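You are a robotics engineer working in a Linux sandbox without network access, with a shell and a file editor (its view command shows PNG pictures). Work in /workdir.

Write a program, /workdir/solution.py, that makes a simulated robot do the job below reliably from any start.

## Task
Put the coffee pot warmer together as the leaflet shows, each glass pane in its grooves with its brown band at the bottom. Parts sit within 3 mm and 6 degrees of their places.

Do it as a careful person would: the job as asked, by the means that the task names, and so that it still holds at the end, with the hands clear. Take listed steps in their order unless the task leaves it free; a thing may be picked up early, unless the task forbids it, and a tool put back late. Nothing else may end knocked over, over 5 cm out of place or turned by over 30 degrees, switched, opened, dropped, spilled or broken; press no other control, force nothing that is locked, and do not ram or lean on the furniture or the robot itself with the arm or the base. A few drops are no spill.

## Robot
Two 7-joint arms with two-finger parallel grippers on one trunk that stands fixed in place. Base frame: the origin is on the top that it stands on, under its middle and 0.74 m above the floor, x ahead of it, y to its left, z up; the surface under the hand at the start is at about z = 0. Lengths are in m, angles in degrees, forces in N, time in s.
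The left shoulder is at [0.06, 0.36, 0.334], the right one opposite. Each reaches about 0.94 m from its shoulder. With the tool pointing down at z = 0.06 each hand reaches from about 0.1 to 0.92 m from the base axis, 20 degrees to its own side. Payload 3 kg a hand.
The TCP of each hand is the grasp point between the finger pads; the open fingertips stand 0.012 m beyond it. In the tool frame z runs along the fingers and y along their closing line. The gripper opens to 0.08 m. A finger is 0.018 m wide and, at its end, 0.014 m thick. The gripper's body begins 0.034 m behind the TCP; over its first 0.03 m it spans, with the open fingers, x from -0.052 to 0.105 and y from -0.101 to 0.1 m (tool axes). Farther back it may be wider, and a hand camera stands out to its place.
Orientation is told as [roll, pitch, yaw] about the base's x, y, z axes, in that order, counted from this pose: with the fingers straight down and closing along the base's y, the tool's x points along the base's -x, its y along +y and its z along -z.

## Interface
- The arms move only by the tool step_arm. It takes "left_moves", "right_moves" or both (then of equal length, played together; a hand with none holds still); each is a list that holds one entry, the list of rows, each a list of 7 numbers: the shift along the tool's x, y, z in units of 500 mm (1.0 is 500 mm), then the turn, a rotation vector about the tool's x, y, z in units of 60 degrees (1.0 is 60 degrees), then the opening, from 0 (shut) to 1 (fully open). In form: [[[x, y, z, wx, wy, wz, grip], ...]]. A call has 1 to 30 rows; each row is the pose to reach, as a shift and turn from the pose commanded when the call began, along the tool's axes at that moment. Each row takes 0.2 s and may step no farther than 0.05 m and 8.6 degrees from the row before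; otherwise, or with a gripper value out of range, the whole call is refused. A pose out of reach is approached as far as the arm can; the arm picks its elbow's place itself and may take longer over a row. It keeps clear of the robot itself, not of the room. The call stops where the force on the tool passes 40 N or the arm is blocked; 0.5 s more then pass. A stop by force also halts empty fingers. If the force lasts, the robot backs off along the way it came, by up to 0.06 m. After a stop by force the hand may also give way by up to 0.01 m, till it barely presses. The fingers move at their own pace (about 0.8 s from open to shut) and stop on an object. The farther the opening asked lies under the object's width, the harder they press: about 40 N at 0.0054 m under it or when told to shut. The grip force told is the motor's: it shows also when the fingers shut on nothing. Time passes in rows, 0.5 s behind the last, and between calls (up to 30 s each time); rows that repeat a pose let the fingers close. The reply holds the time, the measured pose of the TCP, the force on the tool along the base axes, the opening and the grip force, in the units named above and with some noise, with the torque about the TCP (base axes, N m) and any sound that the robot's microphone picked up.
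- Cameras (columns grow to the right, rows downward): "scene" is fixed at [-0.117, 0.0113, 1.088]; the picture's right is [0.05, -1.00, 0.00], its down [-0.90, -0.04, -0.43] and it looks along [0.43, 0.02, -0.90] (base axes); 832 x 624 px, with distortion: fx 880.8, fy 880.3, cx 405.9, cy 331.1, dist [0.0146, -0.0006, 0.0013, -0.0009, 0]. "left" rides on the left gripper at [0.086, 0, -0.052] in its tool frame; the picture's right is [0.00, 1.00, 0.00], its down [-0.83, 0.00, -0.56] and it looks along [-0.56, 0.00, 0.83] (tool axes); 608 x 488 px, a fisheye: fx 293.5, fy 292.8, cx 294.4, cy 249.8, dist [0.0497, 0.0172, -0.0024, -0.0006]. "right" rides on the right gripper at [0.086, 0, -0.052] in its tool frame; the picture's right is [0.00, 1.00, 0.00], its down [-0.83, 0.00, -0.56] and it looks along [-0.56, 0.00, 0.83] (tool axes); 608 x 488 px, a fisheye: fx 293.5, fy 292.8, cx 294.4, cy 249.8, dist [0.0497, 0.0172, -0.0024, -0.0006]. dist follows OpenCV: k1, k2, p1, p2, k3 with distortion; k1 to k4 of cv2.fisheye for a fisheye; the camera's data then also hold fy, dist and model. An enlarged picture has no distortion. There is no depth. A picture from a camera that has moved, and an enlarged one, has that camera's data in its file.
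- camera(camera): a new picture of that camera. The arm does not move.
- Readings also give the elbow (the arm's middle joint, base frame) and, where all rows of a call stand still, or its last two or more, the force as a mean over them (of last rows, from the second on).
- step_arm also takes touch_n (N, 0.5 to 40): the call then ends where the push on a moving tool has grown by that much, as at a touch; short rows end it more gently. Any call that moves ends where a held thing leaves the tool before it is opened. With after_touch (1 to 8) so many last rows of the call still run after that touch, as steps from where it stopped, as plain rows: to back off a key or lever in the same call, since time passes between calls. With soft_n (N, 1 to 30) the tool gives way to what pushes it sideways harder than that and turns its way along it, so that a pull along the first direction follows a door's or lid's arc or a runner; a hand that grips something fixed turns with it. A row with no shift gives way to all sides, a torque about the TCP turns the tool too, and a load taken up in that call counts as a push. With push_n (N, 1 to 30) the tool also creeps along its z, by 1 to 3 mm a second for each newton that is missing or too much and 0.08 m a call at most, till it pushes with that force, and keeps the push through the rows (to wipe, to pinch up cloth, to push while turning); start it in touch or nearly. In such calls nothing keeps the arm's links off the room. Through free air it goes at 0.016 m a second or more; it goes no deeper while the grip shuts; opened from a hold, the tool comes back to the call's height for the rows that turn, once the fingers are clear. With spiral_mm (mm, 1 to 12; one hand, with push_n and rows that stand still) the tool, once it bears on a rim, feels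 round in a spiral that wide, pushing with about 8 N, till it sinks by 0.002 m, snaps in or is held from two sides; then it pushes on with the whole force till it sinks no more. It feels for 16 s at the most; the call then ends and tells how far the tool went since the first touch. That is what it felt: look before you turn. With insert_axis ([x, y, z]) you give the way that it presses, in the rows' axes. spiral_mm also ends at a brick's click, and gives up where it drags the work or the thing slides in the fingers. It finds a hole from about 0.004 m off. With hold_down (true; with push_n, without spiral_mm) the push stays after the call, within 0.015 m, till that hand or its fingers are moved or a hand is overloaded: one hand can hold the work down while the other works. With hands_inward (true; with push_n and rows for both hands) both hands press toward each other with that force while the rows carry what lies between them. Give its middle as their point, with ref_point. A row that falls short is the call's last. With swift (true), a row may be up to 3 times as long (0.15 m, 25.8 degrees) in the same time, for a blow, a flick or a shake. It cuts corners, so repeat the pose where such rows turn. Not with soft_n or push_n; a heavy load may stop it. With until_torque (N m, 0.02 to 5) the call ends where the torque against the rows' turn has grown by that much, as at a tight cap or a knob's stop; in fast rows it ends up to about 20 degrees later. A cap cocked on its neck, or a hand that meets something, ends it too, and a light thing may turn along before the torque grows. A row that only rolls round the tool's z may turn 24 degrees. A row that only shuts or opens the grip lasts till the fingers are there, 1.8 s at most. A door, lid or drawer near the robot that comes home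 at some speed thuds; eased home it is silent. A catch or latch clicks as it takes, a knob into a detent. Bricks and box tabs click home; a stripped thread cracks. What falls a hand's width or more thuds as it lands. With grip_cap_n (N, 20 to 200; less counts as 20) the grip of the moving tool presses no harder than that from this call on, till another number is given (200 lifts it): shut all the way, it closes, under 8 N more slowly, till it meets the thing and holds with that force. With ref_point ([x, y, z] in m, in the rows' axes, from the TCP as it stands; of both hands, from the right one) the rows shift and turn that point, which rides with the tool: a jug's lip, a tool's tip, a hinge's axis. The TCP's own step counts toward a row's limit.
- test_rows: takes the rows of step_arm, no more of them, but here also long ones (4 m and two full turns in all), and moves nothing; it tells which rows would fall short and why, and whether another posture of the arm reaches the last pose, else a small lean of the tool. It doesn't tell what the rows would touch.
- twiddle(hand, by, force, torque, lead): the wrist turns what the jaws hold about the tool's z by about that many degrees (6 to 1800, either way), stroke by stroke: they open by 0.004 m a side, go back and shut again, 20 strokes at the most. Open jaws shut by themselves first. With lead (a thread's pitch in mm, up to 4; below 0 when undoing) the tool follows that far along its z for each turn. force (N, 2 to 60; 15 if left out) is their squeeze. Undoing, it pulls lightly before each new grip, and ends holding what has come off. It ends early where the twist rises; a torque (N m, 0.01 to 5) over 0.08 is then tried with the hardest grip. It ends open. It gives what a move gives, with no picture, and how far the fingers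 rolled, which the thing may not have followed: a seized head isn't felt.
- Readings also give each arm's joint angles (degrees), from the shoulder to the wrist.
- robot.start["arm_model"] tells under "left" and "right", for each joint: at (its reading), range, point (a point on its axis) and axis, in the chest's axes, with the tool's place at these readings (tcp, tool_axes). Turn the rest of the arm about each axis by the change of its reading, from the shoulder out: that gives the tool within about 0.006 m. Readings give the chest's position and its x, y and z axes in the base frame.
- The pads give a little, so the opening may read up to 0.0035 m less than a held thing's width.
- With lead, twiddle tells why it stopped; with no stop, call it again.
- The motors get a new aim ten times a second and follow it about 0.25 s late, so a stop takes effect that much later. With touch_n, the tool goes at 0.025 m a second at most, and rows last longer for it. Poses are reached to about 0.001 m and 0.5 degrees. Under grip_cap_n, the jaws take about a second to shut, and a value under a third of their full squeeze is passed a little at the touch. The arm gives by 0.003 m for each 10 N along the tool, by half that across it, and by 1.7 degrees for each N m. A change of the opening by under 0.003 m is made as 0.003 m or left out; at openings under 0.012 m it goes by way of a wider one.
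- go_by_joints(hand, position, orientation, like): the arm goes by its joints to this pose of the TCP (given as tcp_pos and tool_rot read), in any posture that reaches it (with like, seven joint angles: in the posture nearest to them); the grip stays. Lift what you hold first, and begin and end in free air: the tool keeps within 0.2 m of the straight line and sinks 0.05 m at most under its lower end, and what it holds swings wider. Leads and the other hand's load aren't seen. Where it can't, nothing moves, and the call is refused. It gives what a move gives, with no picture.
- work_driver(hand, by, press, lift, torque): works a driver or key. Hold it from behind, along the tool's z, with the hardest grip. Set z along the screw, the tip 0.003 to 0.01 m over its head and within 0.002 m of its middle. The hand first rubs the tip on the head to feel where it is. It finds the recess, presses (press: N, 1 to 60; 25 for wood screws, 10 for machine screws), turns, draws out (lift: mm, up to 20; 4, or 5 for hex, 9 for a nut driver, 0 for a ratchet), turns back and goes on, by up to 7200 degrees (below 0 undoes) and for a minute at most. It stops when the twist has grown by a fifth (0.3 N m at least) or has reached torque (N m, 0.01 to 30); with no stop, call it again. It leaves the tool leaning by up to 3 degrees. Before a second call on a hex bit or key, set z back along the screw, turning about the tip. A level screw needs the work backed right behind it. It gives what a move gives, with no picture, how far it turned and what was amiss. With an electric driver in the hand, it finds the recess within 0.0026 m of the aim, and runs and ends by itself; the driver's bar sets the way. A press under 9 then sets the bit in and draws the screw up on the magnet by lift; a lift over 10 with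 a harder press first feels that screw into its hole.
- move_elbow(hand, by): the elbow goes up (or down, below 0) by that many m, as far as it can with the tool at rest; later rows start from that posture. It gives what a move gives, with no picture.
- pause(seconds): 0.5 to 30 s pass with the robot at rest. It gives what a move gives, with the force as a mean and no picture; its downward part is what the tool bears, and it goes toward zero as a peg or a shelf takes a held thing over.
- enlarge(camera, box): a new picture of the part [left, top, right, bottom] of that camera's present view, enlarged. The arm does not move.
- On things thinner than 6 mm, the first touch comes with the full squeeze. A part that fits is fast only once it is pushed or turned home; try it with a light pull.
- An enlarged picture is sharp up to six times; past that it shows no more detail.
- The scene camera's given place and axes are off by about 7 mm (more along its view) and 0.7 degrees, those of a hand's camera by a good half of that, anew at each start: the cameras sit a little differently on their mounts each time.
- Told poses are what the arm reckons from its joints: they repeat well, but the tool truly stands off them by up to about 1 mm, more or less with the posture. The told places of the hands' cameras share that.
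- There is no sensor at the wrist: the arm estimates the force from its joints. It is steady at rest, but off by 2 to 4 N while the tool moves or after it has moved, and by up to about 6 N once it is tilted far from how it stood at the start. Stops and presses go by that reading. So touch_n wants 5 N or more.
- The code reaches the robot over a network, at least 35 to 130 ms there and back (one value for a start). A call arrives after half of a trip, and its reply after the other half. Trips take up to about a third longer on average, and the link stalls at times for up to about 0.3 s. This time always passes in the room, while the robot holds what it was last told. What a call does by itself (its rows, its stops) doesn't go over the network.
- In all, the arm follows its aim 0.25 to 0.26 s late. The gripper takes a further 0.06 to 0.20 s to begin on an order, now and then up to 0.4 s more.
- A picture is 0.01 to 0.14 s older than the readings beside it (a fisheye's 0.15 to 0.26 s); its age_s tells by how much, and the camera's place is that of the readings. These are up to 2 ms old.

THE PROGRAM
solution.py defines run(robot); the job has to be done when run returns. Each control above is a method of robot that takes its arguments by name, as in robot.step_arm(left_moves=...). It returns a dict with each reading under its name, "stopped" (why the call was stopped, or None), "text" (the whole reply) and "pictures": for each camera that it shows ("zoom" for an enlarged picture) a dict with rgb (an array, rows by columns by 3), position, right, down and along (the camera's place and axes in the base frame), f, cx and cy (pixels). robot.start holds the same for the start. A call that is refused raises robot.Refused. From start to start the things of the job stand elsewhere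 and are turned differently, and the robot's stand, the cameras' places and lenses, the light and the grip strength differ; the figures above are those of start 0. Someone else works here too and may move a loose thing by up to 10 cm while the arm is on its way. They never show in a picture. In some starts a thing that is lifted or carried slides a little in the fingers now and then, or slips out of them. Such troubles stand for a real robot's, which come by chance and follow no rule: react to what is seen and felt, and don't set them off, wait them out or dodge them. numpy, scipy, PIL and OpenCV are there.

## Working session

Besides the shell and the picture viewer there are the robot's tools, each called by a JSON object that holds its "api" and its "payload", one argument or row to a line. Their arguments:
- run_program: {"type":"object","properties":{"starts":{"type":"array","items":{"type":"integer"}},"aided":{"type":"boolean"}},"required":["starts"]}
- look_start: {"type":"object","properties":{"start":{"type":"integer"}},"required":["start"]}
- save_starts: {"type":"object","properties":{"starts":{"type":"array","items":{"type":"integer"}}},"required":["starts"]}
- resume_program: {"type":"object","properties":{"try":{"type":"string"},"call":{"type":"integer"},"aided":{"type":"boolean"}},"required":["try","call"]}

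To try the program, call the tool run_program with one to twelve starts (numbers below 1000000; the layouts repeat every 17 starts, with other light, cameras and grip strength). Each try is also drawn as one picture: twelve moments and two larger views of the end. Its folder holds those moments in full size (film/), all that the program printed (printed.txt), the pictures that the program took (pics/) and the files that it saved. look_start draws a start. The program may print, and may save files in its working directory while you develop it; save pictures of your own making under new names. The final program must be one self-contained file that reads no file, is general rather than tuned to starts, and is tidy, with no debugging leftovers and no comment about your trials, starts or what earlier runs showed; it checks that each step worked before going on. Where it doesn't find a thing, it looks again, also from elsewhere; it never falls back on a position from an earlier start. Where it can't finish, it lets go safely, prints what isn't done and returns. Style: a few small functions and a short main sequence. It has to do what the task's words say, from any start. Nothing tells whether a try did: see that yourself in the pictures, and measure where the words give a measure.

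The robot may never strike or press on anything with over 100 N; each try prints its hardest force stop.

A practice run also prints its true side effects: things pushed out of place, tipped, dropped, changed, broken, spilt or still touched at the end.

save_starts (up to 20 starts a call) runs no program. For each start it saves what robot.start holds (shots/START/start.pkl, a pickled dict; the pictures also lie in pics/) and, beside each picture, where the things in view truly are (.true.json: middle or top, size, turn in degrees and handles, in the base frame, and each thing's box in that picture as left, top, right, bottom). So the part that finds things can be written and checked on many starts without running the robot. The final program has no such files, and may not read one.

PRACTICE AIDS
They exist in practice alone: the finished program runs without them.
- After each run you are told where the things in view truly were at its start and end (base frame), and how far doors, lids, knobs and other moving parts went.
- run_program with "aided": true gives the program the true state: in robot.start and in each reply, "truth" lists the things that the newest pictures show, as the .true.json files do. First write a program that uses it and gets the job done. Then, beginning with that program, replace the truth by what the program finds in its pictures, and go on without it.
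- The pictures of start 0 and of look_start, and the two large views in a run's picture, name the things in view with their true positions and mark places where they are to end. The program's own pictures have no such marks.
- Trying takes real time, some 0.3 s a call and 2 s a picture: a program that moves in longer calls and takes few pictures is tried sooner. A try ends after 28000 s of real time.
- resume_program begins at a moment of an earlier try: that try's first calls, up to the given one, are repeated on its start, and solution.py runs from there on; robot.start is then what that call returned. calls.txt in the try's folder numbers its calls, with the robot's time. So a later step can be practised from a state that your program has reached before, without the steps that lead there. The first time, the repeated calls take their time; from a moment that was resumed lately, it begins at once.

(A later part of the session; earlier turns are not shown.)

```bash
cd /workdir && cat src/1_geometry.py src/2_vision.py
```

```text
"""Puts the coffee pot warmer together with the two arms and their hand cameras.

Lengths are in mm and angles in degrees. A pose is a 4x4 matrix; a part's own frame has its
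origin in the middle of its foot, x along its length and z up.
"""
from dataclasses import dataclass, field, replace
from itertools import product

import cv2
import numpy as np
from numpy.linalg import inv, norm
from scipy.optimize import least_squares
from scipy.spatial.transform import Rotation


class Trouble(Exception):
    """A step that did not work."""


# ------------------------------------------------------------------ geometry

def pose(x=0, y=0, z=0, rx=0, ry=0, rz=0):
    """A shift and a rotation vector as a pose; arrays give a stack of poses."""
    values = np.stack(np.broadcast_arrays(x, y, z, rx, ry, rz), -1).astype(float)
    rows = values.reshape(-1, 6)
    T = np.tile(np.eye(4), (len(rows), 1, 1))
    T[:, :3, :3] = Rotation.from_rotvec(rows[:, 3:], degrees=True).as_matrix()
    T[:, :3, 3] = rows[:, :3]
    return T.reshape(values.shape[:-1] + (4, 4))


def twist(T):
    """The shift and rotation vector of a pose."""
    return np.concatenate([T[..., :3, 3], Rotation.from_matrix(T[..., :3, :3]).as_rotvec(degrees=True)], -1)


def placed(T, points):
    return points @ T[..., :3, :3].swapaxes(-1, -2) + T[..., None, :3, 3]


def grid(*axes):
    return np.stack(np.meshgrid(*axes, indexing='ij'), -1).reshape(-1, len(axes))


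def box(x, y, z):
    """A box as its low and high corner; a single number is a half width."""
    return np.sort(np.array([(-s, s) if np.isscalar(s) else s for s in (x, y, z)], float).T, 0)


def line(a, b, step=3):
    """Samples of an edge: each is a point and the edge's direction there."""
    a, b = np.array(a, float), np.array(b, float)
    n = int(np.ceil(norm(b - a) / step))
    return np.c_[a + np.outer(np.arange(n) + .5, b - a) / n, np.tile((b - a) / norm(b - a), (n, 1))]


def loop(corners, step=3):
    return np.vstack([line(a, b, step) for a, b in zip(corners, np.roll(corners, -1, 0))])


def rectangle(x, y, z, step=3):
    return loop([(x, y, z), (-x, y, z), (-x, -y, z), (x, -y, z)], step)


def ring(r, z, x=0, y=0, n=60):
    a = np.arange(n) * 2 * np.pi / n
    return np.c_[x + r * np.cos(a), y + r * np.sin(a), np.full(n, z), -np.sin(a), np.cos(a), 0 * a]


def fourfold(edges=(), boxes=()):
    """Edges and boxes with their mirror images in x and y."""
    signs = np.array(list(product((1, -1), (1, -1), (1,))))
    return ([e * np.tile(s, 2) for e in edges for s in signs],
            [np.sort(b * s, 0) for b in boxes for s in signs])


@dataclass(eq=False)
class Thing:
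    """A thing's edges, its solid boxes and upright tubes, spots that have its colour,
    spots beyond it that have not, and its pose."""
    name: str
    edges: list = ()
    boxes: list = ()
    tubes: list = ()
    colour: str = 'any'
    spots: list = ((0, 0, 0),)
    beyond: list = ()
    opaque: bool = True
    at: np.ndarray = field(default_factory=pose)

    def __post_init__(self):
        self.edges = np.vstack([np.zeros((0, 6)), *self.edges])
        self.spots = np.array(self.spots, float)

    def put(self, at):
        return replace(self, edges=[self.edges], at=at)

    def points(self):
        return placed(self.at, self.edges[:, :3])

    def distance(self, points):
        """How far the points are from the thing: zero inside it, and only roughly beyond 20 mm."""
        corners = np.vstack([*self.boxes, *[box(r1, r1, (z0, z1)) for _, r1, z0, z1 in self.tubes]])
        p = placed(inv(self.at), points.reshape(-1, 3))
        distance = norm(p - np.clip(p, corners.min(0), corners.max(0)), axis=1)
        p = p[distance < 20]
        r, z = np.hypot(p[:, 0], p[:, 1]), p[:, 2]
        gaps = [norm(p - np.clip(p, low, high), axis=1) for low, high in self.boxes]
        gaps += [np.hypot(r - np.clip(r, r0, r1), z - np.clip(z, z0, z1)) for r0, r1, z0, z1 in self.tubes]
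        distance[distance < 20] = np.min(gaps, 0)
        return distance.reshape(points.shape[:-1])

    def hides(self, points, eye, skin=.2):
        """Which of the points the thing hides from the eye."""
        hidden = np.zeros(len(points), bool)
        if not self.opaque:
            return hidden
        p = placed(inv(self.at), points)
        ray = placed(inv(self.at), eye[None]) - p + 1e-7
        for low, high in self.boxes:
            a, b = (low + skin - p) / ray, (high - skin - p) / ray
            hidden |= np.minimum(np.maximum(a, b).min(1), 1) > np.maximum(np.minimum(a, b).max(1), 0)
        for r0, r1, z0, z1 in self.tubes:
            t0, t1 = np.sort(np.clip([(z0 + skin - p[:, 2]) / ray[:, 2], (z1 - skin - p[:, 2]) / ray[:, 2]], 0, 1), 0)
            nearest = np.clip(-(p * ray)[:, :2].sum(1) / (ray[:, :2] ** 2).sum(1), t0, t1)
            r = [norm((p + t[:, None] * ray)[:, :2], axis=1) for t in (nearest, t0, t1)]
            hidden |= (t1 > t0) & (r[0] < r1 - skin) & (np.maximum(r[1], r[2]) > r0 + skin)
        return hidden


def clearance(points, things):
    """The least distance between the things and each set of points."""
    return np.min([np.full(points.shape[:-2], np.inf), *[thing.distance(points).min(-1) for thing in things]], 0)


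# ------------------------------------------------------------------ the things of the job

def make_base():
    post = np.array([(73, 53), (57, 53), (57, 47.6), (61.5, 47.6), (61.5, 42.4), (57, 42.4), (57, 37),
                     (62.4, 37), (62.4, 41.5), (67.6, 41.5), (67.6, 37), (73, 37)])
    edges, boxes = fourfold(
        [loop(np.c_[post, np.full(12, 84)], 2), loop(np.c_[post, np.full(12, 14)], 4),
         *[line((*post[k], 14), (*post[k], 84), 6) for k in (0, 1, 2, 5, 6, 7, 10, 11)],
         line((0, 61, 14), (78, 61, 14)), line((81, 0, 14), (81, 58, 14)),
         line((0, 61, 0), (78, 61, 0), 6), line((81, 0, 0), (81, 58, 0), 6)],
        [box((57, 73), (47.6, 53), (0, 84)), box((67.6, 73), (37, 53), (0, 84)), box((61.5, 73), (41.5, 53), (0, 84)),
         box((57, 62.4), (37, 42.4), (0, 84)), box((63.7, 70.3), (43.7, 50.3), (84, 93.2))])
    return Thing('base', edges + [ring(23.9, 14)], boxes + [box(81, 61, (0, 14))],
                 colour='brown', spots=[(35, 0, 14), (-35, 0, 14), (0, 40, 14), (0, -40, 14)])


def make_frame():
    inner = np.array([(0, 48), (3, 48), (3, 36), (56, 36), (56, 3), (68, 3), (68, 0)])
    edges, boxes = fourfold(
        [*[line((*a, 16), (*b, 16), 2) for a, b in zip(inner, inner[1:])], ring(4.1, 16, 67, 47, 16),
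         line((0, 55, 16), (73, 55, 16)), line((75, 0, 16), (75, 53, 16)),
         line((0, 55, 0), (73, 55, 0), 5), line((75, 0, 0), (75, 53, 0), 5),
         line((0, 36, 0), (56, 36, 0), 5), line((56, 0, 0), (56, 36, 0), 5)],
        [box((-1, 75), (36, 55), (0, 16)), box((56, 75), (-1, 55), (0, 16))])
    return Thing('frame', edges, boxes, colour='brown',
                 spots=[(30, 45, 16), (-30, -45, 16), (65, -20, 16), (-65, 20, 16)])


def make_plate(name, outline, half, colour):
    """An upright pane or bar from its outline in x and z and half its thickness."""
    x, z = np.max(outline, 0)
    edges = [loop([(a, y, b) for a, b in outline], 2) for y in (half, -half)]
    edges += [line((a, -half, b), (a, half, b), 1) for a, b in outline]
    return Thing(name, edges, [box(x, half, (0, z))], colour=colour,
                 spots=[(k * x, 0, z) for k in (.2, -.2, .8, -.8, .5, -.5)], beyond=[(x + 9, 0, z), (-x - 9, 0, z)])


def make_pane(name, x, colour):
    return make_plate(name, [(x, 0), (x, 68), (-x, 68), (-x, 0)], 2, colour)


def make_bar(name, x, notched, plain):
    notch = notched + np.sign(plain - notched) * 9.6
    side = [(3.1, notch), (3.1, notched), (x, notched), (x, plain)]
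    return make_plate(name, side + [(-a, b) for a, b in side[::-1]], 2.5, 'brass')


def make_leaflet():
    edges = [line((-210, -96, 1), (210, -96, 1), 8), *[line((x, -96, 1), (x, 0, 134), 8) for x in (-210, 210)]]
    steps = [box(210, (y, 96), (0, (y + 96) * 1.38)) for y in range(-93, 96, 9)]
    return Thing('leaflet', edges, steps, colour='white', spots=[(x, -94, 4) for x in (0, -100, 100, -195, 195)])


def make_things():
    slots = [line((x, -35, 14), (x, 35, 14)) for x in (-23, -17, 17, 23)]
    round_spots = lambda r, z: [(r, 0, z), (-r, 0, z), (0, r, z), (0, -r, z)]
    things = [
        make_base(), make_frame(), make_leaflet(),
        Thing('bar stand', [rectangle(38, 35, 14), *slots],
              [box(x, 35, (0, 14)) for x in ((-38, -23), 17, (23, 38))],
              colour='beech', spots=[(0, 0, 14), (31, 20, 14), (-31, -20, 14)]),
        *[make_pane(f'long pane {k}', 61, 'orange') for k in (1, 2)],
        *[make_pane(f'short pane {k}', 41, 'green') for k in (1, 2)],
        Thing('cup', [ring(23, 12), ring(21, 12), ring(23, 0)], tubes=[(19.8, 23, 0, 12)],
              colour='brass', spots=round_spots(18, 9)),
        Thing('tealight', [ring(19, 15.7), ring(19, 0, n=30)], tubes=[(-1, 19, 0, 15.7)],
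              colour='white', spots=round_spots(11, 15.7)),
        make_bar('long bar', 67.5, 18, 0), make_bar('short bar', 47.5, 0, 18),
        Thing('chimney', [ring(26.4, 46), ring(23.5, 46), ring(26.4, 0)], tubes=[(23.5, 26.4, 0, 46)],
              spots=[(0, 0, 46)], opaque=False)]
    return {thing.name: thing for thing in things}


def make_pane_stand(panes):
    """The stand under the four panes."""
    at = panes[0].at.copy()
    at[:3, 3] = np.mean([pane.at[:3, 3] for pane in panes], 0) * (1, 1, 0)
    return Thing('pane stand', boxes=[box(32, 76, (0, 20))], at=at)


def make_robot():
    """The pole and the two arms' columns."""
    column = [(-1, 88, 0, 60), (-1, 75, 0, 140), (-1, 65, 0, 230), (-1, 125, 230, 420)]
    return [Thing('pole', boxes=[box((-200, 75), 30, (70, 140))], tubes=[(-1, 52, 0, 330)]),
            *[Thing('column', tubes=column, at=pose(60, y)) for y in (360, -360)]]


def hand_boxes(opening):
    """The hand in the tool frame: six boxes for the fingers, then the body, the camera and the wrist."""
    y = opening / 2
    fingers = [box(9, s * np.array(span), z) for s in (1, -1)
               for span, z in (((y, y + 14), (-8, 12)), ((y + 1, y + 21), (-18, -8)), ((y + 2, y + 27), (-34, -18)))]
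    body = [box(22, 102, (-110, -34)), box(31, 102, (-110, -55)), box((72, 108), 15, (-88, -53)), box((30, 80), 8, (-100, -66)),
            box((-53, 0), 18, (-86, -47)), box(46, 46, (-290, -110))]
    return fingers + body


# ------------------------------------------------------------------ vision

DIRECTIONS = 12
COLOURS = {
    'any': lambda warm, green, light: light > -9,
    'brown': lambda warm, green, light: (warm > .3) & (warm < 1.1) & (light < .1),
    'beech': lambda warm, green, light: (warm > .5) & (warm < 1.15) & (light > -.3),
    'brass': lambda warm, green, light: (warm > .7) | (warm > .1) & (light > .45),
    'orange': lambda warm, green, light: (warm > .7) & (green < -.25),
    'green': lambda warm, green, light: (green > .05) & (warm + green > .2),
    'white': lambda warm, green, light: (warm > .1) & (warm < .6) & (light > -.1),
}


def camera_pose(picture):
    turn = Rotation.from_matrix(np.c_[picture['right'], picture['down'], picture['along']])
    return pose(*np.array(picture['position']) * 1000, *turn.as_rotvec(degrees=True))


class View:
    """A pinhole picture from a hand camera, with maps of its edges and colours."""

    def __init__(self, picture, arm):
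        self.told = camera_pose(picture)
        self.f, self.centre = picture['f'], np.array([picture['cx'], picture['cy']])
        self.arm, self.hand = arm, Thing('hand', boxes=hand_boxes(arm.width)[:7], at=arm.tool)
        self.rgb = cv2.GaussianBlur(picture['rgb'].astype(np.float32), (0, 0), .9)
        self.image = self.rgb * 100 / np.clip(np.median(self.rgb), 50, 130)
        self.size = np.array(self.rgb.shape[1::-1])
        self.gaps, self.masks = self.edge_maps(), {}

    @property
    def camera(self):
        return self.told @ self.arm.mount

    def edge_maps(self):
        """For each direction, the distance of every pixel from an edge that runs that way."""
        dx, dy = (cv2.Sobel(self.image, cv2.CV_32F, *order) for order in ((1, 0), (0, 1)))
        edges = cv2.Canny(dx.astype(np.int16), dy.astype(np.int16), 12, 24, L2gradient=True) > 0
        way = np.arctan2(2 * (dx * dy).sum(2), (dx * dx - dy * dy).sum(2)) + np.pi
        along = [np.cos(way - 2 * np.pi * k / DIRECTIONS) > .8 for k in range(DIRECTIONS)]
        gaps = [cv2.distanceTransform(np.uint8(~(edges & a)), cv2.DIST_L2, 3) for a in along]
        return np.minimum(gaps, 250).astype(np.uint8)

    def project(self, points):
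        """The pixels of the points, and the mm that a pixel spans at each."""
        p = placed(inv(self.camera), points)
        scale = np.maximum(p[..., 2], 1) / self.f
        return p[..., :2] / scale[..., None] + self.centre, scale

    def pixel(self, uv):
        """Array indices of the pixels, and which of them lie in the picture."""
        index = np.clip(uv + .5, 3, self.size - 4).astype(int)
        return (index[..., 1], index[..., 0]), (abs(index - uv) < 1).all(-1)

    def sees(self, points, things, skin=.2):
        seen = self.pixel(self.project(points)[0])[1]
        for thing in [self.hand, *things]:
            seen[seen] = ~thing.hides(points[seen], self.camera[:3, 3], skin)
        return seen

    def colour_vote(self, points, colour):
        """1 where the colour (judged against the table's) is at a point, -1 where not, 0 outside the picture."""
        if colour not in self.masks:
            r, g, b = np.log((self.rgb + 4) / self.arm.table_colour).transpose(2, 0, 1)
            self.masks[colour] = cv2.dilate(np.uint8(COLOURS[colour](r - b, g - r, (r + g + b) / 3)), np.ones((5, 5)))
        index, inside = self.pixel(self.project(points)[0])
        return inside * np.where(self.masks[colour][index], 1, -1)

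    def edge_hits(self, edges, poses, slack):
        """For each pose, how many edge samples meet a picture edge and how many are in the picture."""
        uv, scale = self.project(placed(poses, edges[:, :3]))
        step = self.project(placed(poses, edges[:, :3] + edges[:, 3:]))[0] - uv
        way = np.rint(np.arctan2(step[..., 1], step[..., 0]) * DIRECTIONS / np.pi).astype(int) % DIRECTIONS
        index, inside = self.pixel(uv)
        hits = np.clip(1 - (self.gaps[(way, *index)] / (slack / scale + 1)) ** 2, 0, 1)
        return np.array([(hits * inside).sum(-1), inside.sum(-1)])

    def edge_points(self, edges, at, slack):
        """The picture's edge next to each sample: its pixel, its normal, a weight and the slack in pixels."""
        uv, scale = self.project(placed(at, edges[:, :3]))
        along = self.project(placed(at, edges[:, :3] + edges[:, 3:]))[0] - uv
        along /= norm(along, axis=1, keepdims=True) + 1e-9
        normal, spread = along[:, ::-1] * (1, -1), np.clip(slack / scale, 1, 10)[:, None]
        reach = int(2.5 * spread.max()) + 3
        steps = np.arange(-reach, reach + 1)
        across = uv[:, None] + steps[:, None] * normal[:, None]
        profile = np.mean([cv2.remap(self.image, np.float32(across + k * along[:, None]), None, cv2.INTER_CUBIC)
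                           for k in (-2, 0, 2)], 0)
        slope = norm(profile[:, 2:] - profile[:, :-2], axis=2)
        before, here, after = slope[:, :-2], slope[:, 1:-1], slope[:, 2:]
        peak = (here >= after) & (here > before)
        offset = steps[2:-2] + peak * (after - before) / np.maximum(4 * here - 2 * after - 2 * before, 1e-6)
        weight = peak * here ** 2 / (here ** 2 + 64) * np.exp(-.5 * (offset / spread) ** 2)
        best = np.arange(len(uv)), weight.argmax(1)
        return uv + offset[best][:, None] * normal, normal, weight[best], spread[:, 0]


def visible_edges(thing, view, others):
    return thing.edges[view.sees(thing.points(), [thing, *others])]


def rank(poses, edges, views, slack, samples):
    """The poses, sorted by the share of the edges that the pictures bear out."""
    edges, scores = edges[np.linspace(0, len(edges) - 1, samples).astype(int)], []
    for part in np.array_split(poses, len(poses) // 4000 + 1):
        hits, count = sum(view.edge_hits(edges, part, slack) for view in views)
        scores.append(hits / (count + .3 * samples))
    return poses[np.argsort(-np.concatenate(scores), kind='stable')]


def fit(thing, view, others, play):
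    """Fits the thing's pose to the picture, each freedom within about its play.

    Gives the pose and its support: the share of the thing's visible edges that were found.
    """
    x = np.zeros(6)
    for slack in (1, .7, .5, .35, .25, .15, .15):
        trials = thing.at @ pose(*(x + np.eye(7, 6, -1) * .01).T)
        edges = visible_edges(thing.put(trials[0]), view, others)
        if len(edges) < 12:
            return thing.at, 0
        found, normal, weight, spread = view.edge_points(edges, trials[0], slack)
        miss = ((found - view.project(placed(trials, edges[:, :3]))[0]) * normal).sum(-1) * weight ** .5 / spread
        slopes = np.r_[(miss[0] - miss[1:]).T / .01, np.eye(6) / play]
        x += np.linalg.lstsq(slopes, np.r_[miss[0], -x / play], rcond=None)[0]
    return thing.at @ pose(*x), weight.sum() / (len(weight) + 10)


def settle(thing, view, others, reach, play):
    """The best pose within reach (in each freedom) of the thing's, and its support."""
    edges, at, reach = visible_edges(thing, view, others), thing.at, np.array(reach, float)
    while len(edges) and reach[:3].max() > 1:
        shifts = grid(*[np.linspace(-r, r, 7 if r else 1) for r in reach])
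        shifts = shifts[np.argsort(norm(shifts, axis=1))]
        at = rank(at @ pose(*shifts.T), edges, [view], reach[:3].max() / 3, 150)[0]
        reach /= 2
    return fit(thing.put(at), view, others, play)


def colour_share(thing, views, others):
    """The share of the thing's spots that show its colour."""
    spots = placed(thing.at, thing.spots)
    votes = np.array([view.colour_vote(spots, thing.colour) * view.sees(spots, others, -3) for view in views])
    return min((votes > 0).any(0).sum() / max(votes.any(0).sum(), len(spots) * .5), 1)


def guesses(thing, views, others, area):
    """Poses in the area (rows of x and y) where the thing's colour and outline show, best first."""
    anchors = np.c_[area, np.full(len(area), placed(thing.at, thing.spots)[0, 2])]
    likely = np.zeros(len(anchors), bool)
    for view in views:
        match = view.colour_vote(anchors, thing.colour) > 0
        likely[match] |= view.sees(anchors[match], others, -3)
    rest = pose(*-placed(thing.at, thing.spots)[0, :2]) @ thing.at
    yaws = [0] if thing.tubes else np.arange(0, 360, 4)
    poses = (pose(*anchors[likely, :2].T)[:, None] @ pose(rz=yaws) @ rest).reshape(-1, 4, 4)
    for spot, sign in [*product(thing.spots[1:4], [1]), *product(thing.beyond, [-1])]:
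        points = placed(poses, np.array([spot]))[:, 0]
        poses = poses[sign * sum(view.colour_vote(points, thing.colour) for view in views) >= 0]
    points = thing.points()
    hidden = [thing.hides(points, thing.at[:3, 3] + eye) for eye in grid((-200, 200), (-200, 200), (500,))]
    outline = thing.edges[np.sum(hidden, 0) < 2]
    poses = rank(poses, outline, views, 4, 20)[:8000]
    poses = poses[clearance(placed(poses, thing.spots), others) > 3]
    return rank(poses, outline, views, 3, 100)


def search(thing, views, others, area):
    """Looks for the thing all over the area; gives the best pose and its support."""
    poses, best = guesses(thing, views, others, area), (thing.at, 0)
    turn = 0 if thing.tubes else 3
    for _ in range(8):
        if not len(poses):
            break
        guess = thing.put(poses[0])
        shown = np.array([len(visible_edges(guess, view, others)) for view in views]) ** 2 + 1e-6
        fits = [settle(guess, view, others, (5, 5, 0, 0, 0, turn), (3, 3, .3, .1, .1, turn + .01)) for view in views]
        support = np.array([found[1] for found in fits])
        at = fits[np.argmax(support * shown)][0]
        share = colour_share(thing.put(at), views, others)
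        best = max(best, (at, np.average(support, weights=shown) * share), key=lambda found: found[1])
        poses = poses[norm(poses[:, :2, 3] - poses[0, :2, 3], axis=1) > 8]
    return best


def mount_error(views, poses):
    """The change of the camera's mount that makes all views show the base at one place, and that place."""
    corners = grid((-70, 70), (-50, 50), (0, 84))
    cameras = np.array([view.camera for view in views])

    def misfit(x):
        seen = placed(cameras @ pose(*x[:6]) @ inv(cameras) @ poses, corners)
        return np.r_[(seen - placed(pose(x[6], x[7], rz=x[8]), corners)).ravel(), x[:6] * (.05, .05, .05, .5, .5, .5)]

    x = least_squares(misfit, np.r_[np.zeros(6), twist(poses[0])[[0, 1, 5]]], loss='soft_l1', f_scale=.3).x
    return pose(*x[:6]), pose(x[6], x[7], rz=x[8])
```

```bash
cd /workdir && cat src/3_arm.py src/4_plan.py
```

```text
# ------------------------------------------------------------------ one arm

DOWN = pose(ry=180)
HEADROOM = 118


def raised(T, height):
    return pose(z=height) @ T


def subdivide(waypoints, step, turn=8):
    poses = []
    for a, b in zip(waypoints, waypoints[1:]):
        change = twist(inv(a) @ b)
        n = int(max(norm(change[:3]) / step, norm(change[3:]) / turn)) + 1
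        poses.extend(a @ pose(*np.outer(change, np.arange(1, n + 1) / n)))
    return np.array(poses)


class Arm:
    """An arm with its gripper and camera. `aim` is the commanded pose of the tool, `tool` the measured one."""

    def __init__(self, robot, side):
        self.robot, self.side, self.sign = robot, side, 1 if side == 'left' else -1
        self.model = {key: np.array(value) for key, value in robot.start['arm_model'][side].items()}
        self.chest = np.array(robot.start['chest position'])
        self.shoulder = (self.model['point'][0] + self.chest)[:2] * 1000
        self.read(robot.start)
        self.aim, self.opening = self.tool, 80
        self.lens = robot.start['pictures'][side]
        self.eye = inv(self.tool) @ camera_pose(self.lens)
        self.mount, self.table_colour = pose(), None

    def read(self, reply):
        self.tool = pose(*np.array(reply[f'{self.side}_tcp_pos']) * 1000)
        turn = Rotation.from_euler('xyz', reply[f'{self.side}_tool_rot'], degrees=True)
        self.tool[:3, :3] = turn.as_matrix() @ DOWN[:3, :3]
        self.width = reply[f'{self.side}_gripper_width'] * 1000
        self.joints = np.array(reply[f'{self.side}_joint angles'])
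        return reply

    def forward(self, joints):
        """The tool poses for rows of joint angles, and each joint's point and axis."""
        T, points, axes = pose(np.zeros(len(joints))), [], []
        for angle, point, axis in zip((joints - self.model['at']).T, self.model['point'], self.model['axis']):
            point = (point + self.chest) * 1000
            points.append(placed(T, point[None])[:, 0])
            axes.append(T[:, :3, :3] @ axis)
            T = T @ pose(*point, *np.outer(axis, angle)) @ pose(*-point)
        tool = pose(*(self.model['tcp'] + self.chest) * 1000)
        tool[:3, :3] = self.model['tool_axes'].T
        return T @ tool, np.stack(points, 1), np.stack(axes, 1)

    def inverse(self, poses):
        """Joint angles with the elbow on top, and how far they stay from the joints' ends."""
        poses = poses.reshape(-1, 4, 4)
        joints, free = np.tile([0., 10, 0, 125, 0, 60, 0], (len(poses), 1)), [0, 1, 3, 4, 5, 6]
        out = poses[:, :2, 3] - self.shoulder
        joints[:, 0] = np.degrees(np.arctan2(out[:, 1], out[:, 0])) * self.model['axis'][0, 2]
        for _ in range(20):
            T, points, axes = self.forward(joints)
            miss = np.c_[(poses - T)[:, :3, 3], 5 * twist(poses @ inv(T))[:, 3:]]
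            slopes = np.dstack([np.radians(np.cross(axes, T[:, None, :3, 3] - points)), 5 * axes])[:, free]
            change = np.linalg.solve(slopes @ slopes.swapaxes(1, 2) + .03 * np.eye(6), slopes @ miss[..., None])
            joints[:, free] += np.clip(change[..., 0], -30, 30)
        joints[:, 6] = (joints[:, 6] + 225) % 360 - 225
        low, high = self.model['range'].T
        margin = np.minimum(np.minimum(joints - low, high - joints).min(1), joints[:, 3] - 38)
        return joints, np.where(norm(miss, axis=1) < 1, margin, -90)

    def rows(self, poses):
        steps, last = twist(inv(self.aim) @ poses), np.zeros(3)
        for turn in steps[:, 3:]:
            turn[:] = last = min(turn, turn * (1 - 360 / (norm(turn) + 1e-9)), key=lambda w: norm(w - last))
        rows = np.c_[steps[:, :3] / 500, steps[:, 3:] / 60, np.full(len(steps), self.opening / 80)]
        return {f'{self.side}_moves': [rows.tolist()]}

    def move(self, *waypoints, step=40, **limits):
        """Goes along straight lines; False if the tool was stopped or fell short."""
        poses = subdivide([self.aim, *waypoints], step)
        for part in np.array_split(poses, len(poses) // 30 + 1):
            stopped = self.read(self.robot.step_arm(**self.rows(part), **limits))['stopped']
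            way = subdivide([self.aim, *part], .2, .2) if stopped else part[-1:]
            misses = norm(twist(inv(way) @ self.tool), axis=1)
            self.aim = way[misses.argmin()] if misses.min() < 5 else self.tool
            if stopped or misses.min() >= 5:
                return False
        return True

    def reaches(self, waypoints):
        return 'fall short' not in self.robot.test_rows(**self.rows(np.array(waypoints)))['text']

    def swing(self, goal):
        """Goes high above the table by the joints, ending with the elbow on top."""
        if self.aim[2, 3] < 200:
            self.move(raised(self.aim, 200 - self.aim[2, 3]))
        turn = Rotation.from_matrix((goal @ DOWN)[:3, :3]).as_euler('xyz', degrees=True)
        try:
            self.read(self.robot.go_by_joints(hand=self.side, position=(goal[:3, 3] / 1000).tolist(),
                                              orientation=turn.tolist(), like=self.inverse(goal)[0][0].tolist()))
        except self.robot.Refused:
            return False
        arrived = norm(twist(inv(goal) @ self.tool)) < 5
        self.aim = goal if arrived else self.tool
        return arrived

    def park(self):
        spot = pose(200, 680 * self.sign, 400, rz=66 * self.sign) @ DOWN
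        if norm(twist(inv(spot) @ self.tool)) > 5 and not self.swing(spot):
            self.move(*self.route(spot, np.zeros((1, 3)), []))

    def route(self, goal, points, things):
        """Waypoints to above the goal that lift the points (tool frame) over the things and round the shoulder."""
        share = np.linspace(0, 1, 11)[:, None]
        ends = np.array([self.aim, goal])
        out = ends[:, :2, 3] - self.shoulder
        polar = np.c_[np.arctan2(out[:, 1], out[:, 0]), norm(out, axis=1), ends[:, 2, 3]]
        bearing, radius, height = (polar[0] + share * (polar[1] - polar[0])).T
        radius += (420 - radius) * np.sin(np.pi * share[:, 0]) * min(np.ptp(bearing) ** 2, 1)
        way = self.forward(self.joints + share * (self.inverse(goal)[0] - self.joints))[0]
        way[:, :3, 3] = np.c_[self.shoulder + radius[:, None] * np.c_[np.cos(bearing), np.sin(bearing)], height]
        way[[0, -1]] = ends
        way = raised(way, np.maximum(HEADROOM - placed(way, points)[..., 2].min(1), 0))
        for _ in range(6):
            crowded = clearance(placed(way, points), things) < 8
            way = raised(way, 25 * (np.convolve(crowded[1:-1], (1, 1, 1)) > 0))
        return way

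    def grip(self, opening):
        self.opening = opening
        self.read(self.robot.step_arm(**self.rows(np.array([self.aim] * 3))))

    def look(self, points):
        """A sharp picture that frames the points, as far as the lens takes them in."""
        self.read(self.robot.pause(seconds=.5))
        p = placed(inv(self.tool @ self.eye @ self.mount), points)
        across = norm(p[:, :2], axis=1, keepdims=True) + 1e-9
        angle = np.minimum(np.arctan2(across, p[:, 2:]), 1)
        uv = p[:, :2] / across * angle * (1 + self.lens['dist'][0] * angle ** 2) * self.lens['f']
        uv = np.clip(uv, -195, 195) + (self.lens['cx'], self.lens['cy'])
        frame = [*map(int, uv.min(0) - 12), *map(int, uv.max(0) + 12)]
        view = View(self.read(self.robot.enlarge(camera=self.side, box=frame))['pictures']['zoom'], self)
        if self.table_colour is None:
            self.table_colour = np.median(view.rgb.reshape(-1, 3), 0) + 4
        return view


# ------------------------------------------------------------------ choosing a grasp

@dataclass(eq=False)
class Step:
    """A step of the leaflet: where the part goes on the base and how it may be held."""
    part: str
    goal: np.ndarray
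    depth: float      # from where the part begins to enter down to its seat
    width: float      # of the part between the fingers
    holds: list       # x and y of the fingers on the part, and the height of their tips
    guide: str = 'base'
    drop: float = 0   # it is let go this far above its seat


BAR_HOLDS = [(x, 0, tip) for tip in (3, 9) for x in (19, -19)]
STEPS = [
    Step('cup', pose(z=10.4), 3.6, 46, [(0, 0, 5.3), (0, 0, 2.2)]),
    Step('tealight', pose(z=12.4), 10, 38, [(0, 0, 8.5), (0, 0, 2.2)], 'cup', drop=3),
    Step('chimney', pose(z=14), 14.5, 52.8, [(0, 0, 28)], 'cup'),
    *[Step(f'long pane {k}', pose(0, y, 14), 70, 4, [(0, 0, 51)]) for k, y in ((1, 45), (2, -45))],
    *[Step(f'short pane {k}', pose(x, 0, 14, rz=90), 70, 4, [(0, 0, 51)]) for k, x in ((1, 65), (2, -65))],
    Step('frame', pose(z=84), 9.2, 19, [(0, 45.5, 2.5), (20, 45.5, 2.5), (-20, 45.5, 2.5)]),
    Step('long bar', pose(z=90), 10, 5, [(0, 0, 3), (0, 0, 9), *BAR_HOLDS, (38, 0, 3), (-38, 0, 3)], 'frame'),
    Step('short bar', pose(z=90, rz=90), 18, 5, BAR_HOLDS, 'frame')]


@dataclass(eq=False)
class Plan:
    """The tool takes the part at part.at @ spin @ grasp and sets it down at goal @ grasp."""
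    cost: float
    arm: Arm
    spin: np.ndarray
    grasp: np.ndarray
    goal: np.ndarray


def opening_for(step):
    return step.width + 13


def hand_points(opening):
    """Points on the hand's surface, in the tool frame."""
    points = []
    for low, high in hand_boxes(opening):
        spacing = 6 if high[2] > -20 else 12 if high[2] > -100 else 23
        p = grid(*[np.linspace(a, b, int((b - a) / spacing) + 2) for a, b in zip(low, high)])
        points.append(p[((p == low) | (p == high)).any(1)])
    return np.vstack(points)


def grasps(step, flips, leans):
    """Tool poses in the part's frame, and for each a cost that grows with the lean."""
    hold, flip, lean = grid(np.arange(len(step.holds)), flips, leans).T
    (x, y, tip), sin, cos = np.array(step.holds)[hold].T, np.sin(np.radians(lean)), np.cos(np.radians(lean))
    tools = pose(x, y, tip + 12 * cos + 9 * abs(sin), rz=flip) @ pose(3 * sin, ry=lean) @ DOWN
    return tools, hold / 2 + abs(lean) / 5


def strain(arms, tools, points, things):
    """For each arm and tool pose, a cost for nearness to things and to the joints' ends; inf if it won't do."""
    poses = tools.reshape(-1, 4, 4)
    margins = np.array([arm.inverse(np.r_[poses, raised(poses, 115)])[1].reshape(2, -1).min(0) for arm in arms])
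    costs = np.where(margins > 3, 25 / np.clip(margins, 1, 30), np.inf)
    usable = np.isfinite(costs).any(0)
    for weight, least, group in ((15, 4, points[:, 2] < -30), (5, 1.2, points[:, 2] >= -30)):
        hand = placed(poses[usable], points[group])
        room = np.minimum(clearance(hand, things), 15) * (hand[..., 2].min(1) > least)
        costs[:, usable] += np.where(room > least, weight / (room + .1), np.inf)
    return costs.reshape(len(arms), *tools.shape[:-2])


def plans(arms, step, part, goal, things, leans=(0, 12, -12)):
    """The ways to take the part among the things and to set it at the goal, best first."""
    spins = pose(rz=np.arange(0, 360, 15 if part.tubes else 180))
    tools, costs = grasps(step, (0,) if part.tubes else (0, 180), leans)
    points = hand_points(opening_for(step))
    taking = strain(arms, part.at @ spins @ tools[:, None], points, things)
    setting = strain(arms, raised(goal, step.drop) @ spins @ tools[:, None], points, things)
    costs = costs[:, None] + taking + setting.min(2, keepdims=True)
    found = [Plan(costs[a, g, s], arms[a], spins[s], tools[g], goal @ spins[setting[a, g].argmin()])
             for a, g, s in np.argwhere(np.isfinite(costs))]
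    return sorted(found, key=lambda plan: plan.cost)
```

```bash
cd /workdir && cat src/5_job.py dev/debug_tail.py dev/build.sh
```

```text
# ------------------------------------------------------------------ the job

TABLE = grid(np.arange(-20, 620, 3.), np.arange(-620, 570, 3.))
STATIONS = [(310, 390), (310, 130), (310, -130), (310, -390)]
SPARE_STATIONS = [(240, 0), (400, -230), (400, 230), (340, -500), (340, 480)]
FOUND = .42
NUDGES = [(0, 0), (0, 0), (.4, .4), (-.4, -.4), (.4, -.4), (-.4, .4), (0, .8), (0, -.8), (.8, 0), (-.8, 0)]


def level(at, z):
    """The pose stood upright at that height."""
    return pose(*at[:2, 3], z, rz=np.degrees(np.arctan2(at[1, 0], at[0, 0])))


class Bench:
    """What is known about the things on the table, and the looks that keep it fresh."""

    def __init__(self, robot):
        self.arms = [Arm(robot, side) for side in ('left', 'right')]
        self.fixtures, self.shapes = make_robot(), make_things()
        self.things, self.fitted, self.calibrated = {}, {}, False

    def others(self, *skipped):
        return self.fixtures + [thing for thing in self.things.values() if thing not in skipped]

    def use(self, arm):
        for other in self.arms:
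            if other is not arm:
                other.park()

    def overlook(self, x, y):
        arm = self.arms[0 if y > 200 else 1]
        self.use(arm)
        arm.opening = 80
        arm.move(raised(arm.aim, max(200 - arm.aim[2, 3], 0)))
        arm.swing(pose(x + 44, y, 350, ry=34) @ DOWN)
        return arm.look(grid((x - 270, x + 270), (y - 270, y + 270), (0,)))

    def survey(self):
        """Finds all that is not yet fitted, looking from further places while something is missing."""
        self.things = {name: thing for name, thing in self.things.items() if name == 'pane stand'}
        views = [self.overlook(*spot) for spot in STATIONS]
        for spot in [*SPARE_STATIONS, None]:
            for name in self.shapes:
                if name not in self.things and (name == 'base' or 'base' in self.things):
                    self.find(name, views)
            missing = [name for name in self.shapes if name not in self.things]
            if not missing or spot is None:
                return missing
            views.append(self.overlook(*spot))

    def find(self, name, views):
        thing, area = self.shapes[name], TABLE
        if name == 'leaflet':
            area = area[(area[:, 0] > 380) & (abs(area[:, 1]) < 400)]
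        others = [other for other in self.others() if 'pane' not in name or other.name != 'pane stand']
        at, support = search(thing.put(pose(z=6 * ('pane' in name))), views, others, area)
        if support < FOUND:
            return
        stand = self.things.get('bar stand')
        if 'bar' in name and stand and clearance(placed(at, thing.spots), [stand]) < 7:
            at, _ = search(thing.put(pose(z=7)), views, self.others(stand), area[norm(area - at[:2, 3], axis=1) < 40])
        self.relocate(thing, at)
        panes = [thing for name, thing in self.things.items() if 'pane' in name]
        if len(panes) == 4 and 'pane stand' not in self.things:
            self.things['pane stand'] = make_pane_stand(panes)
        if not self.calibrated:
            self.calibrated = all([self.calibrate(arm, thing) for arm in self.arms[::-1]])

    def relocate(self, thing, at):
        """Notes the thing's new pose; the base and what is fitted on it move as one."""
        thing.at, self.things[thing.name] = at, thing
        if thing.name in self.fitted or thing.name == 'base':
            base = at @ inv(self.fitted.get(thing.name, pose()))
            for name, on_base in [('base', pose()), *self.fitted.items()]:
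                self.things[name] = self.shapes[name]
                self.things[name].at = base @ on_base

    def calibrate(self, arm, base):
        """Finds how the camera sits on the hand by looking at the base with the wrist turned."""
        self.use(arm)
        out, views = base.at[:2, 3] - arm.shoulder, []
        over = arm.shoulder + out * max(1, 380 / norm(out))
        for turn in (-60, 20, 90, 160):
            if arm.swing(pose(*over, 240, rz=np.degrees(np.arctan2(out[1], out[0])) - arm.sign * turn) @ DOWN):
                views.append(arm.look(base.points()))
        for reach in ((15, 15, 12, 0, 0, 2), (3, 3, 3, 0, 0, 0)):
            fits = [(view, *settle(base, view, [], reach, (3, 3, 5, .5, .5, 2))) for view in views]
            fits = [(view, at) for view, at, support in fits if support > FOUND]
            if len(fits) < 2:
                raise Trouble('the base was not seen well enough to set up the cameras')
            error, base.at = mount_error(*zip(*fits))
            arm.mount = arm.mount @ error
        return True

    def track(self, thing, view, *held):
        """Refines the pose of a thing that stands where it was last seen; False if it does not."""
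        others, turn = [*self.others(thing), *held], 0 if thing.tubes else 3
        at, support = settle(thing, view, others, (6, 6, 0, 0, 0, turn), (3, 3, .7, .1, .1, turn + .01))
        there = support * colour_share(thing.put(at), [view], others) > FOUND
        if there:
            self.relocate(thing, at)
        return there


class Job:
    """The moves of the assembly. Between `take` and `release` one arm holds `part` at `held` in its tool frame."""

    def __init__(self, robot):
        self.bench = Bench(robot)
        self.arm = self.part = self.held = self.taken_at = None

    def goal(self, step):
        bench = self.bench
        if step.guide == 'base':
            return bench.things['base'].at @ step.goal
        nominal = next(other.goal for other in STEPS if other.part == step.guide)
        return bench.things[step.guide].at @ inv(nominal) @ step.goal

    def scene_at(self, step):
        """The things as they will stand when the step is due."""
        earlier = {other.part: other.goal for other in STEPS[:STEPS.index(step)]}
        return [thing.put(self.bench.things['base'].at @ earlier[thing.name]) if thing.name in earlier else thing
                for thing in self.bench.others() if thing.name != step.part]

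    def direct_plans(self, step, part):
        return plans(self.bench.arms, step, part, self.bench.things['base'].at @ step.goal, self.scene_at(step))

    def take(self, step, part, options):
        """Picks the part up by the first plan that the arm can follow, and gives that plan."""
        bench, points = self.bench, hand_points(opening_for(step))
        for plan in options[:30]:
            arm, grasp = plan.arm, plan.spin @ plan.grasp
            bench.use(arm)
            way = arm.route(part.at @ grasp, points, bench.others())
            if arm.reaches([*way, part.at @ grasp]):
                break
        else:
            return None
        arm.opening = opening_for(step)
        above = part.edges[:, 2].max() + 24 - grasp[2, 3]
        if not arm.move(*way):
            raise Trouble(f'the hand did not get above the {part.name}')
        for height in (above, 0):
            if not bench.track(part, arm.look(part.points())):
                raise Trouble(f'the {part.name} is no longer where it was')
            if not arm.move(raised(part.at @ grasp, height), touch_n=12):
                raise Trouble(f'the hand was stopped on its way down to the {part.name}')
        arm.grip(0)
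        if not -4.5 < arm.width - step.width < 2 or arm.width < .8:
            arm.grip(opening_for(step))
            raise Trouble(f'the fingers did not close on the {part.name}')
        self.arm, self.part, self.held, self.taken_at = arm, part, inv(plan.grasp), arm.aim
        del bench.things[part.name]
        self.bring(raised(arm.aim, 16), step=8)
        return plan

    def bring(self, *waypoints, **limits):
        """Moves the held part; False if it was stopped."""
        width = self.arm.width
        arrived = self.arm.move(*waypoints, **limits)
        if self.arm.width < width * .5:
            part, self.part = self.part, None
            raise Trouble(f'the {part.name} slipped out of the fingers')
        return arrived

    def carry(self, goal):
        points = np.r_[hand_points(self.arm.width), placed(self.held, self.part.edges[:, :3])]
        if not self.bring(*self.arm.route(goal @ inv(self.held), points, self.bench.others())):
            raise Trouble(f'the hand was stopped while it carried the {self.part.name}')

    def measure_hold(self, view):
        """Sees how the part sits in the fingers."""
        part, tool = self.part, self.arm.tool
        part.at = tool @ self.held
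        at, support = settle(part, view, [], (3, 1, 3, 0, 3, 0), (2, 1, 1, .3, 1.5, .01 if part.tubes else .3))
        if support < FOUND:
            raise Trouble(f'the {part.name} is not seen in the fingers')
        part.at, self.held = at, inv(tool) @ at

    def sight(self, step):
        """One picture of the held part and of what takes it."""
        bench, arm = self.bench, self.arm
        mate = bench.things['frame' if step.guide == 'frame' else 'base']
        view = arm.look(np.r_[mate.points(), placed(arm.tool @ self.held, self.part.edges[:, :3])])
        self.measure_hold(view)
        if not bench.track(mate, view, self.part):
            raise Trouble('the base is no longer where it was')

    def insert(self, step, spin):
        """Lowers the held part onto its seat, feeling at the entry whether it goes in."""
        arm = self.arm
        tool = lambda height: raised(self.goal(step), height) @ spin @ inv(self.held)
        lag = lambda: arm.tool[2, 3] - arm.aim[2, 3]
        self.sight(step)
        for nudge in NUDGES:
            self.bring(raised(tool(0), arm.aim[2, 3] - tool(0)[2, 3]) if nudge is NUDGES[0] else arm.aim)
            self.bring(tool(step.depth + 5), touch_n=12)
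            self.sight(step)
            aside = pose(*nudge)
            self.bring(aside @ tool(step.depth + 1.5), step=2)
            self.bring(aside @ tool(step.depth - 2.5), step=1.5)
            if lag() < 1.2 and self.bring(aside @ tool(min(step.depth - 2.5, step.drop + 3)), touch_n=12, step=4):
                self.bring(aside @ tool(step.drop or -1), step=1.5)
                if arm.tool[2, 3] - tool(step.drop)[2, 3] < 1.5:
                    return
            self.bring(aside @ tool(step.depth + 5), step=8)
        raise Trouble(f'the {step.part} does not go into its place')

    def release(self, step):
        """Opens the fingers, draws back and checks that the part stands where it was let go."""
        arm, part = self.arm, self.part
        arm.grip(opening_for(step))
        self.part = None
        arm.move(raised(arm.aim, 20), step=10)
        arm.move(raised(arm.aim, 30))
        return part

    def fit_part(self, step):
        bench = self.bench
        part = bench.things[step.part]
        plan = self.take(step, part, self.direct_plans(step, part))
        if plan is None:
            if not self.set_aside(step):
                raise Trouble(f'the {part.name} cannot be reached')
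            raise Trouble(f'the {part.name} had to be set down again')
        spin = inv(bench.things['base'].at @ step.goal) @ plan.goal
        self.carry(self.goal(step) @ spin)
        self.insert(step, spin)
        self.release(step)
        goal = self.goal(step)
        view = self.arm.look(part.put(goal).points())
        turn = .01 if part.tubes else 1
        at, support = fit(part.put(goal), view, bench.others(), (1, 1, .5, .3, .3, turn))
        on_base = level(inv(bench.things['base'].at) @ at, step.goal[2, 3])
        if support < FOUND or norm(at[:3, 3] - goal[:3, 3]) > 2.5:
            raise Trouble(f'the {part.name} is not seen in its place')
        bench.fitted[part.name] = on_base
        bench.relocate(bench.things['base'], bench.things['base'].at)

    def free_spots(self, part):
        """Poses on the table with room round them, the roomiest first."""
        base = self.bench.things['base'].at[:3, 3]
        spots = grid(np.arange(150, 480, 15), np.arange(-450, 460, 15), (10,))
        room = clearance(spots[:, None], self.bench.others(part))
        spots = spots[np.argsort(norm(spots - base, axis=1) / 8 - np.minimum(room, 120))]
        for _ in range(10):
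            for yaw in (0,) if part.tubes else (0, 90, 45, -45):
                at = pose(*spots[0, :2], rz=yaw)
                if clearance(part.put(at).points(), self.bench.others(part)) > 30:
                    yield at
            spots = spots[norm(spots - spots[0], axis=1) > 60]

    def set_aside(self, step):
        """Moves a part from where it cannot be taken to its place to a spot from where it can."""
        bench = self.bench
        part = bench.things[step.part]
        for spot in self.free_spots(part):
            then = self.direct_plans(step, part.put(spot))
            if then and then[0].cost < 9:
                options = plans(bench.arms, step, part, spot, bench.others(part), (0, 12, -12, 24, -24, 35, 45))
                plan = self.take(step, part, options)
                if plan:
                    break
        else:
            return False
        self.carry(plan.goal)
        self.measure_hold(self.arm.look(placed(self.arm.tool @ self.held, part.edges[:, :3])))
        self.bring(raised(plan.goal, 6) @ inv(self.held), touch_n=12)
        self.bring(raised(plan.goal, -.5) @ inv(self.held), step=1.5)
        bench.relocate(self.release(step), spot)
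        if not bench.track(part, self.arm.look(part.points())):
            raise Trouble(f'the {part.name} is not seen where it was set down')
        return True

    def put_back(self):
        """Lets go of a held part where it was taken from."""
        if self.part:
            self.carry(self.taken_at @ self.held)
            self.arm.move(self.taken_at, touch_n=10, step=4)
            self.release(next(step for step in STEPS if step.part == self.part.name))

    def assemble(self):
        bench = self.bench
        missing = bench.survey()
        todo = [step for step in STEPS if step.part not in bench.fitted]
        if 'base' in missing or todo[0].part in missing:
            raise Trouble(f'not found: {", ".join(missing)}')
        awkward = [step for step in todo if step.part not in missing and 'pane' not in step.part
                   and not self.direct_plans(step, bench.things[step.part])]
        for step in todo:
            awkward = [later for later in awkward if not self.set_aside(later)]
            if step.part in missing:
                raise Trouble(f'not found: {step.part}')
            self.fit_part(step)


def run(robot):
    job = Job(robot)
    for arm in job.bench.arms:
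        arm.move(raised(arm.aim, 370 - arm.aim[2, 3]))
    for _ in range(3):
        try:
            job.assemble()
            break
        except Trouble as trouble:
            print(trouble)
            job.put_back()
    job.bench.use(None)
    left = [step.part for step in STEPS if step.part not in job.bench.fitted]
    print(f'Not done: {", ".join(left)}' if left else 'The warmer is put together.')


# ---- debugging (dev only)
import pickle as _pk, time as _tm, traceback as _tb
np.set_printoptions(suppress=True, linewidth=200, precision=2)
_L = open('log.txt', 'w', buffering=1); _N = [0]; _S = {'truth': None, 'time': 0, 'calls': 0}
def _log(*a): print(f"[{_S['time']:.0f}s c{_S['calls']}]", *a, file=_L)
class _Rob:
    def __init__(s, r): s._r, s.start, s.Refused = r, r.start, r.Refused
    def __getattr__(s, n):
        def f(**k):
            _S['calls'] += 1
            try: o = getattr(s._r, n)(**k)
            except s._r.Refused as e: _log('REFUSED', n, str(e)[:150]); raise
            _S['time'] = o.get('time', _S['time']); _S['last'] = o
            if o.get('truth'): _S['truth'] = o['truth']
            if o.get('stopped'): _log('STOP', n, o['stopped'], '|', [l for l in o['text'].split('\n') if 'sound' in l or 'heard' in l])
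            elif any(w in o['text'] for w in ('sound', 'heard', 'thud', 'click')): _log('SOUND', [l for l in o['text'].split('\n') if any(w in l for w in ('sound', 'heard', 'thud', 'click'))])
            if n == 'test_rows' and 'fall short' in o['text']: _log('test:', o['text'][:170].replace('\n', ' '))
            return o
        return f
_look = Arm.look
def _look2(self, points):
    v = _look(self, points); _N[0] += 1; v.n = _N[0]; o = _S['last']
    _pk.dump({'pic': o['pictures']['zoom'], 'last': {k: x for k, x in o.items() if k != 'pictures'}, 'mount': self.mount, 'table': self.table_colour, 'side': self.side, 'tool': self.tool, 'width': self.width}, open(f'v{v.n:03d}.pkl', 'wb'))
    return v
Arm.look = _look2
_KEY = {'base': 'warmer base', 'frame': 'crown', 'leaflet': 'leaflet', 'bar stand': 'bar stand', 'long pane': 'orange', 'short pane': 'green', 'cup': 'candle cup', 'tealight': 'tealight', 'long bar': 'long brass', 'short bar': 'short brass', 'chimney': 'chimney'}
def _err(t, at):
    c = [o for o in _S['truth'] or [] if _KEY[t.name.rstrip(' 12')] in o['name']]
    if not c: return ''
    mid = placed(at, np.array([[0, 0, t.edges[:, 2].max() / 2]]))[0]
    o = min(c, key=lambda o: norm(np.array(o['centre']) * 1000 - mid))
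    return f"err{(mid - np.array(o['centre']) * 1000).round(1)} tilt{o['tilt']}"
_F = []
def _wrap(name):
    f = globals()[name]
    def g(thing, view, others, *a):
        _S['depth'] = _S.get('depth', 0) + 1
        try: at, s = f(thing, view, others, *a)
        finally: _S['depth'] -= 1
        if _S['depth'] == 0:
            v = view[-1] if isinstance(view, list) else view
            _log(f'  v{v.n} {name} {thing.name} {s:.2f} d{twist(inv(thing.at) @ at)}' if name != 'search' else f'  search {thing.name} {s:.2f} at{twist(at)[[0, 1, 2, 5]]}', _err(thing, at))
            if name != 'search': _F.append((v.n, thing.name, thing.at.copy(), at, s, [(o.name, o.at.copy()) for o in others], v.arm.mount, a)); _pk.dump(_F, open('fits.pkl', 'wb'))
        return at, s
    globals()[name] = g
for _n in ('settle', 'fit', 'search'): _wrap(_n)
def _trace(cls, name, show):
    f = getattr(cls, name)
    def g(self, *a, **k):
        r = f(self, *a, **k); m = show(self, r, *a, **k)
        if m: _log(m)
        return r
    setattr(cls, name, g)
_trace(Arm, 'grip', lambda s, r, o: f"grip {s.side} {o} -> {s.width:.1f} F{_S['last'][s.side + '_grasp_force']} at{s.tool[:3, 3]}")
_trace(Arm, 'move', lambda s, r, *w, **k: (not r or k.get('step', 40) < 5) and f"    move {r} z{s.aim[2, 3]:.1f} off{s.tool[:3, 3] - s.aim[:3, 3]} goal{s.tool[:3, 3] - w[-1][:3, 3] if not r else ''} F{_S['last'][s.side + '_contact_force']} w{s.width:.1f}" + ('' if r else f' q{s.joints}'))
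_trace(Bench, 'calibrate', lambda s, r, arm, b: f'mount {arm.side} {twist(arm.mount)}')
_trace(Job, 'take', lambda s, r, st, p, o: f"TOOK {p.name} {r and (r.arm.side, round(r.cost, 1), o.index(r), twist(r.grasp @ DOWN))}")
_trace(Job, 'fit_part', lambda s, r, st: f"FITTED {st.part} {twist(inv(st.goal) @ s.bench.fitted[st.part])}")
_ti = Trouble.__init__
def _ti2(self, *a): _log('TROUBLE', *a); _ti(self, *a)
Trouble.__init__ = _ti2
_run = run
def run(robot):
    t0 = _tm.time()
    try: _run(_Rob(robot))
    except Exception: _log(_tb.format_exc()); raise
    finally: _log(f'real {_tm.time() - t0:.0f}s cpu {_tm.process_time():.0f}s')
#!/bin/sh
# usage: build.sh [final]
cd /workdir; if [ "$1" = final ]; then cat src/[0-9]_*.py > solution.py; else cat src/[0-9]_*.py dev/debug_tail.py > solution.py; fi; python -m py_compile solution.py && wc -l solution.py
```

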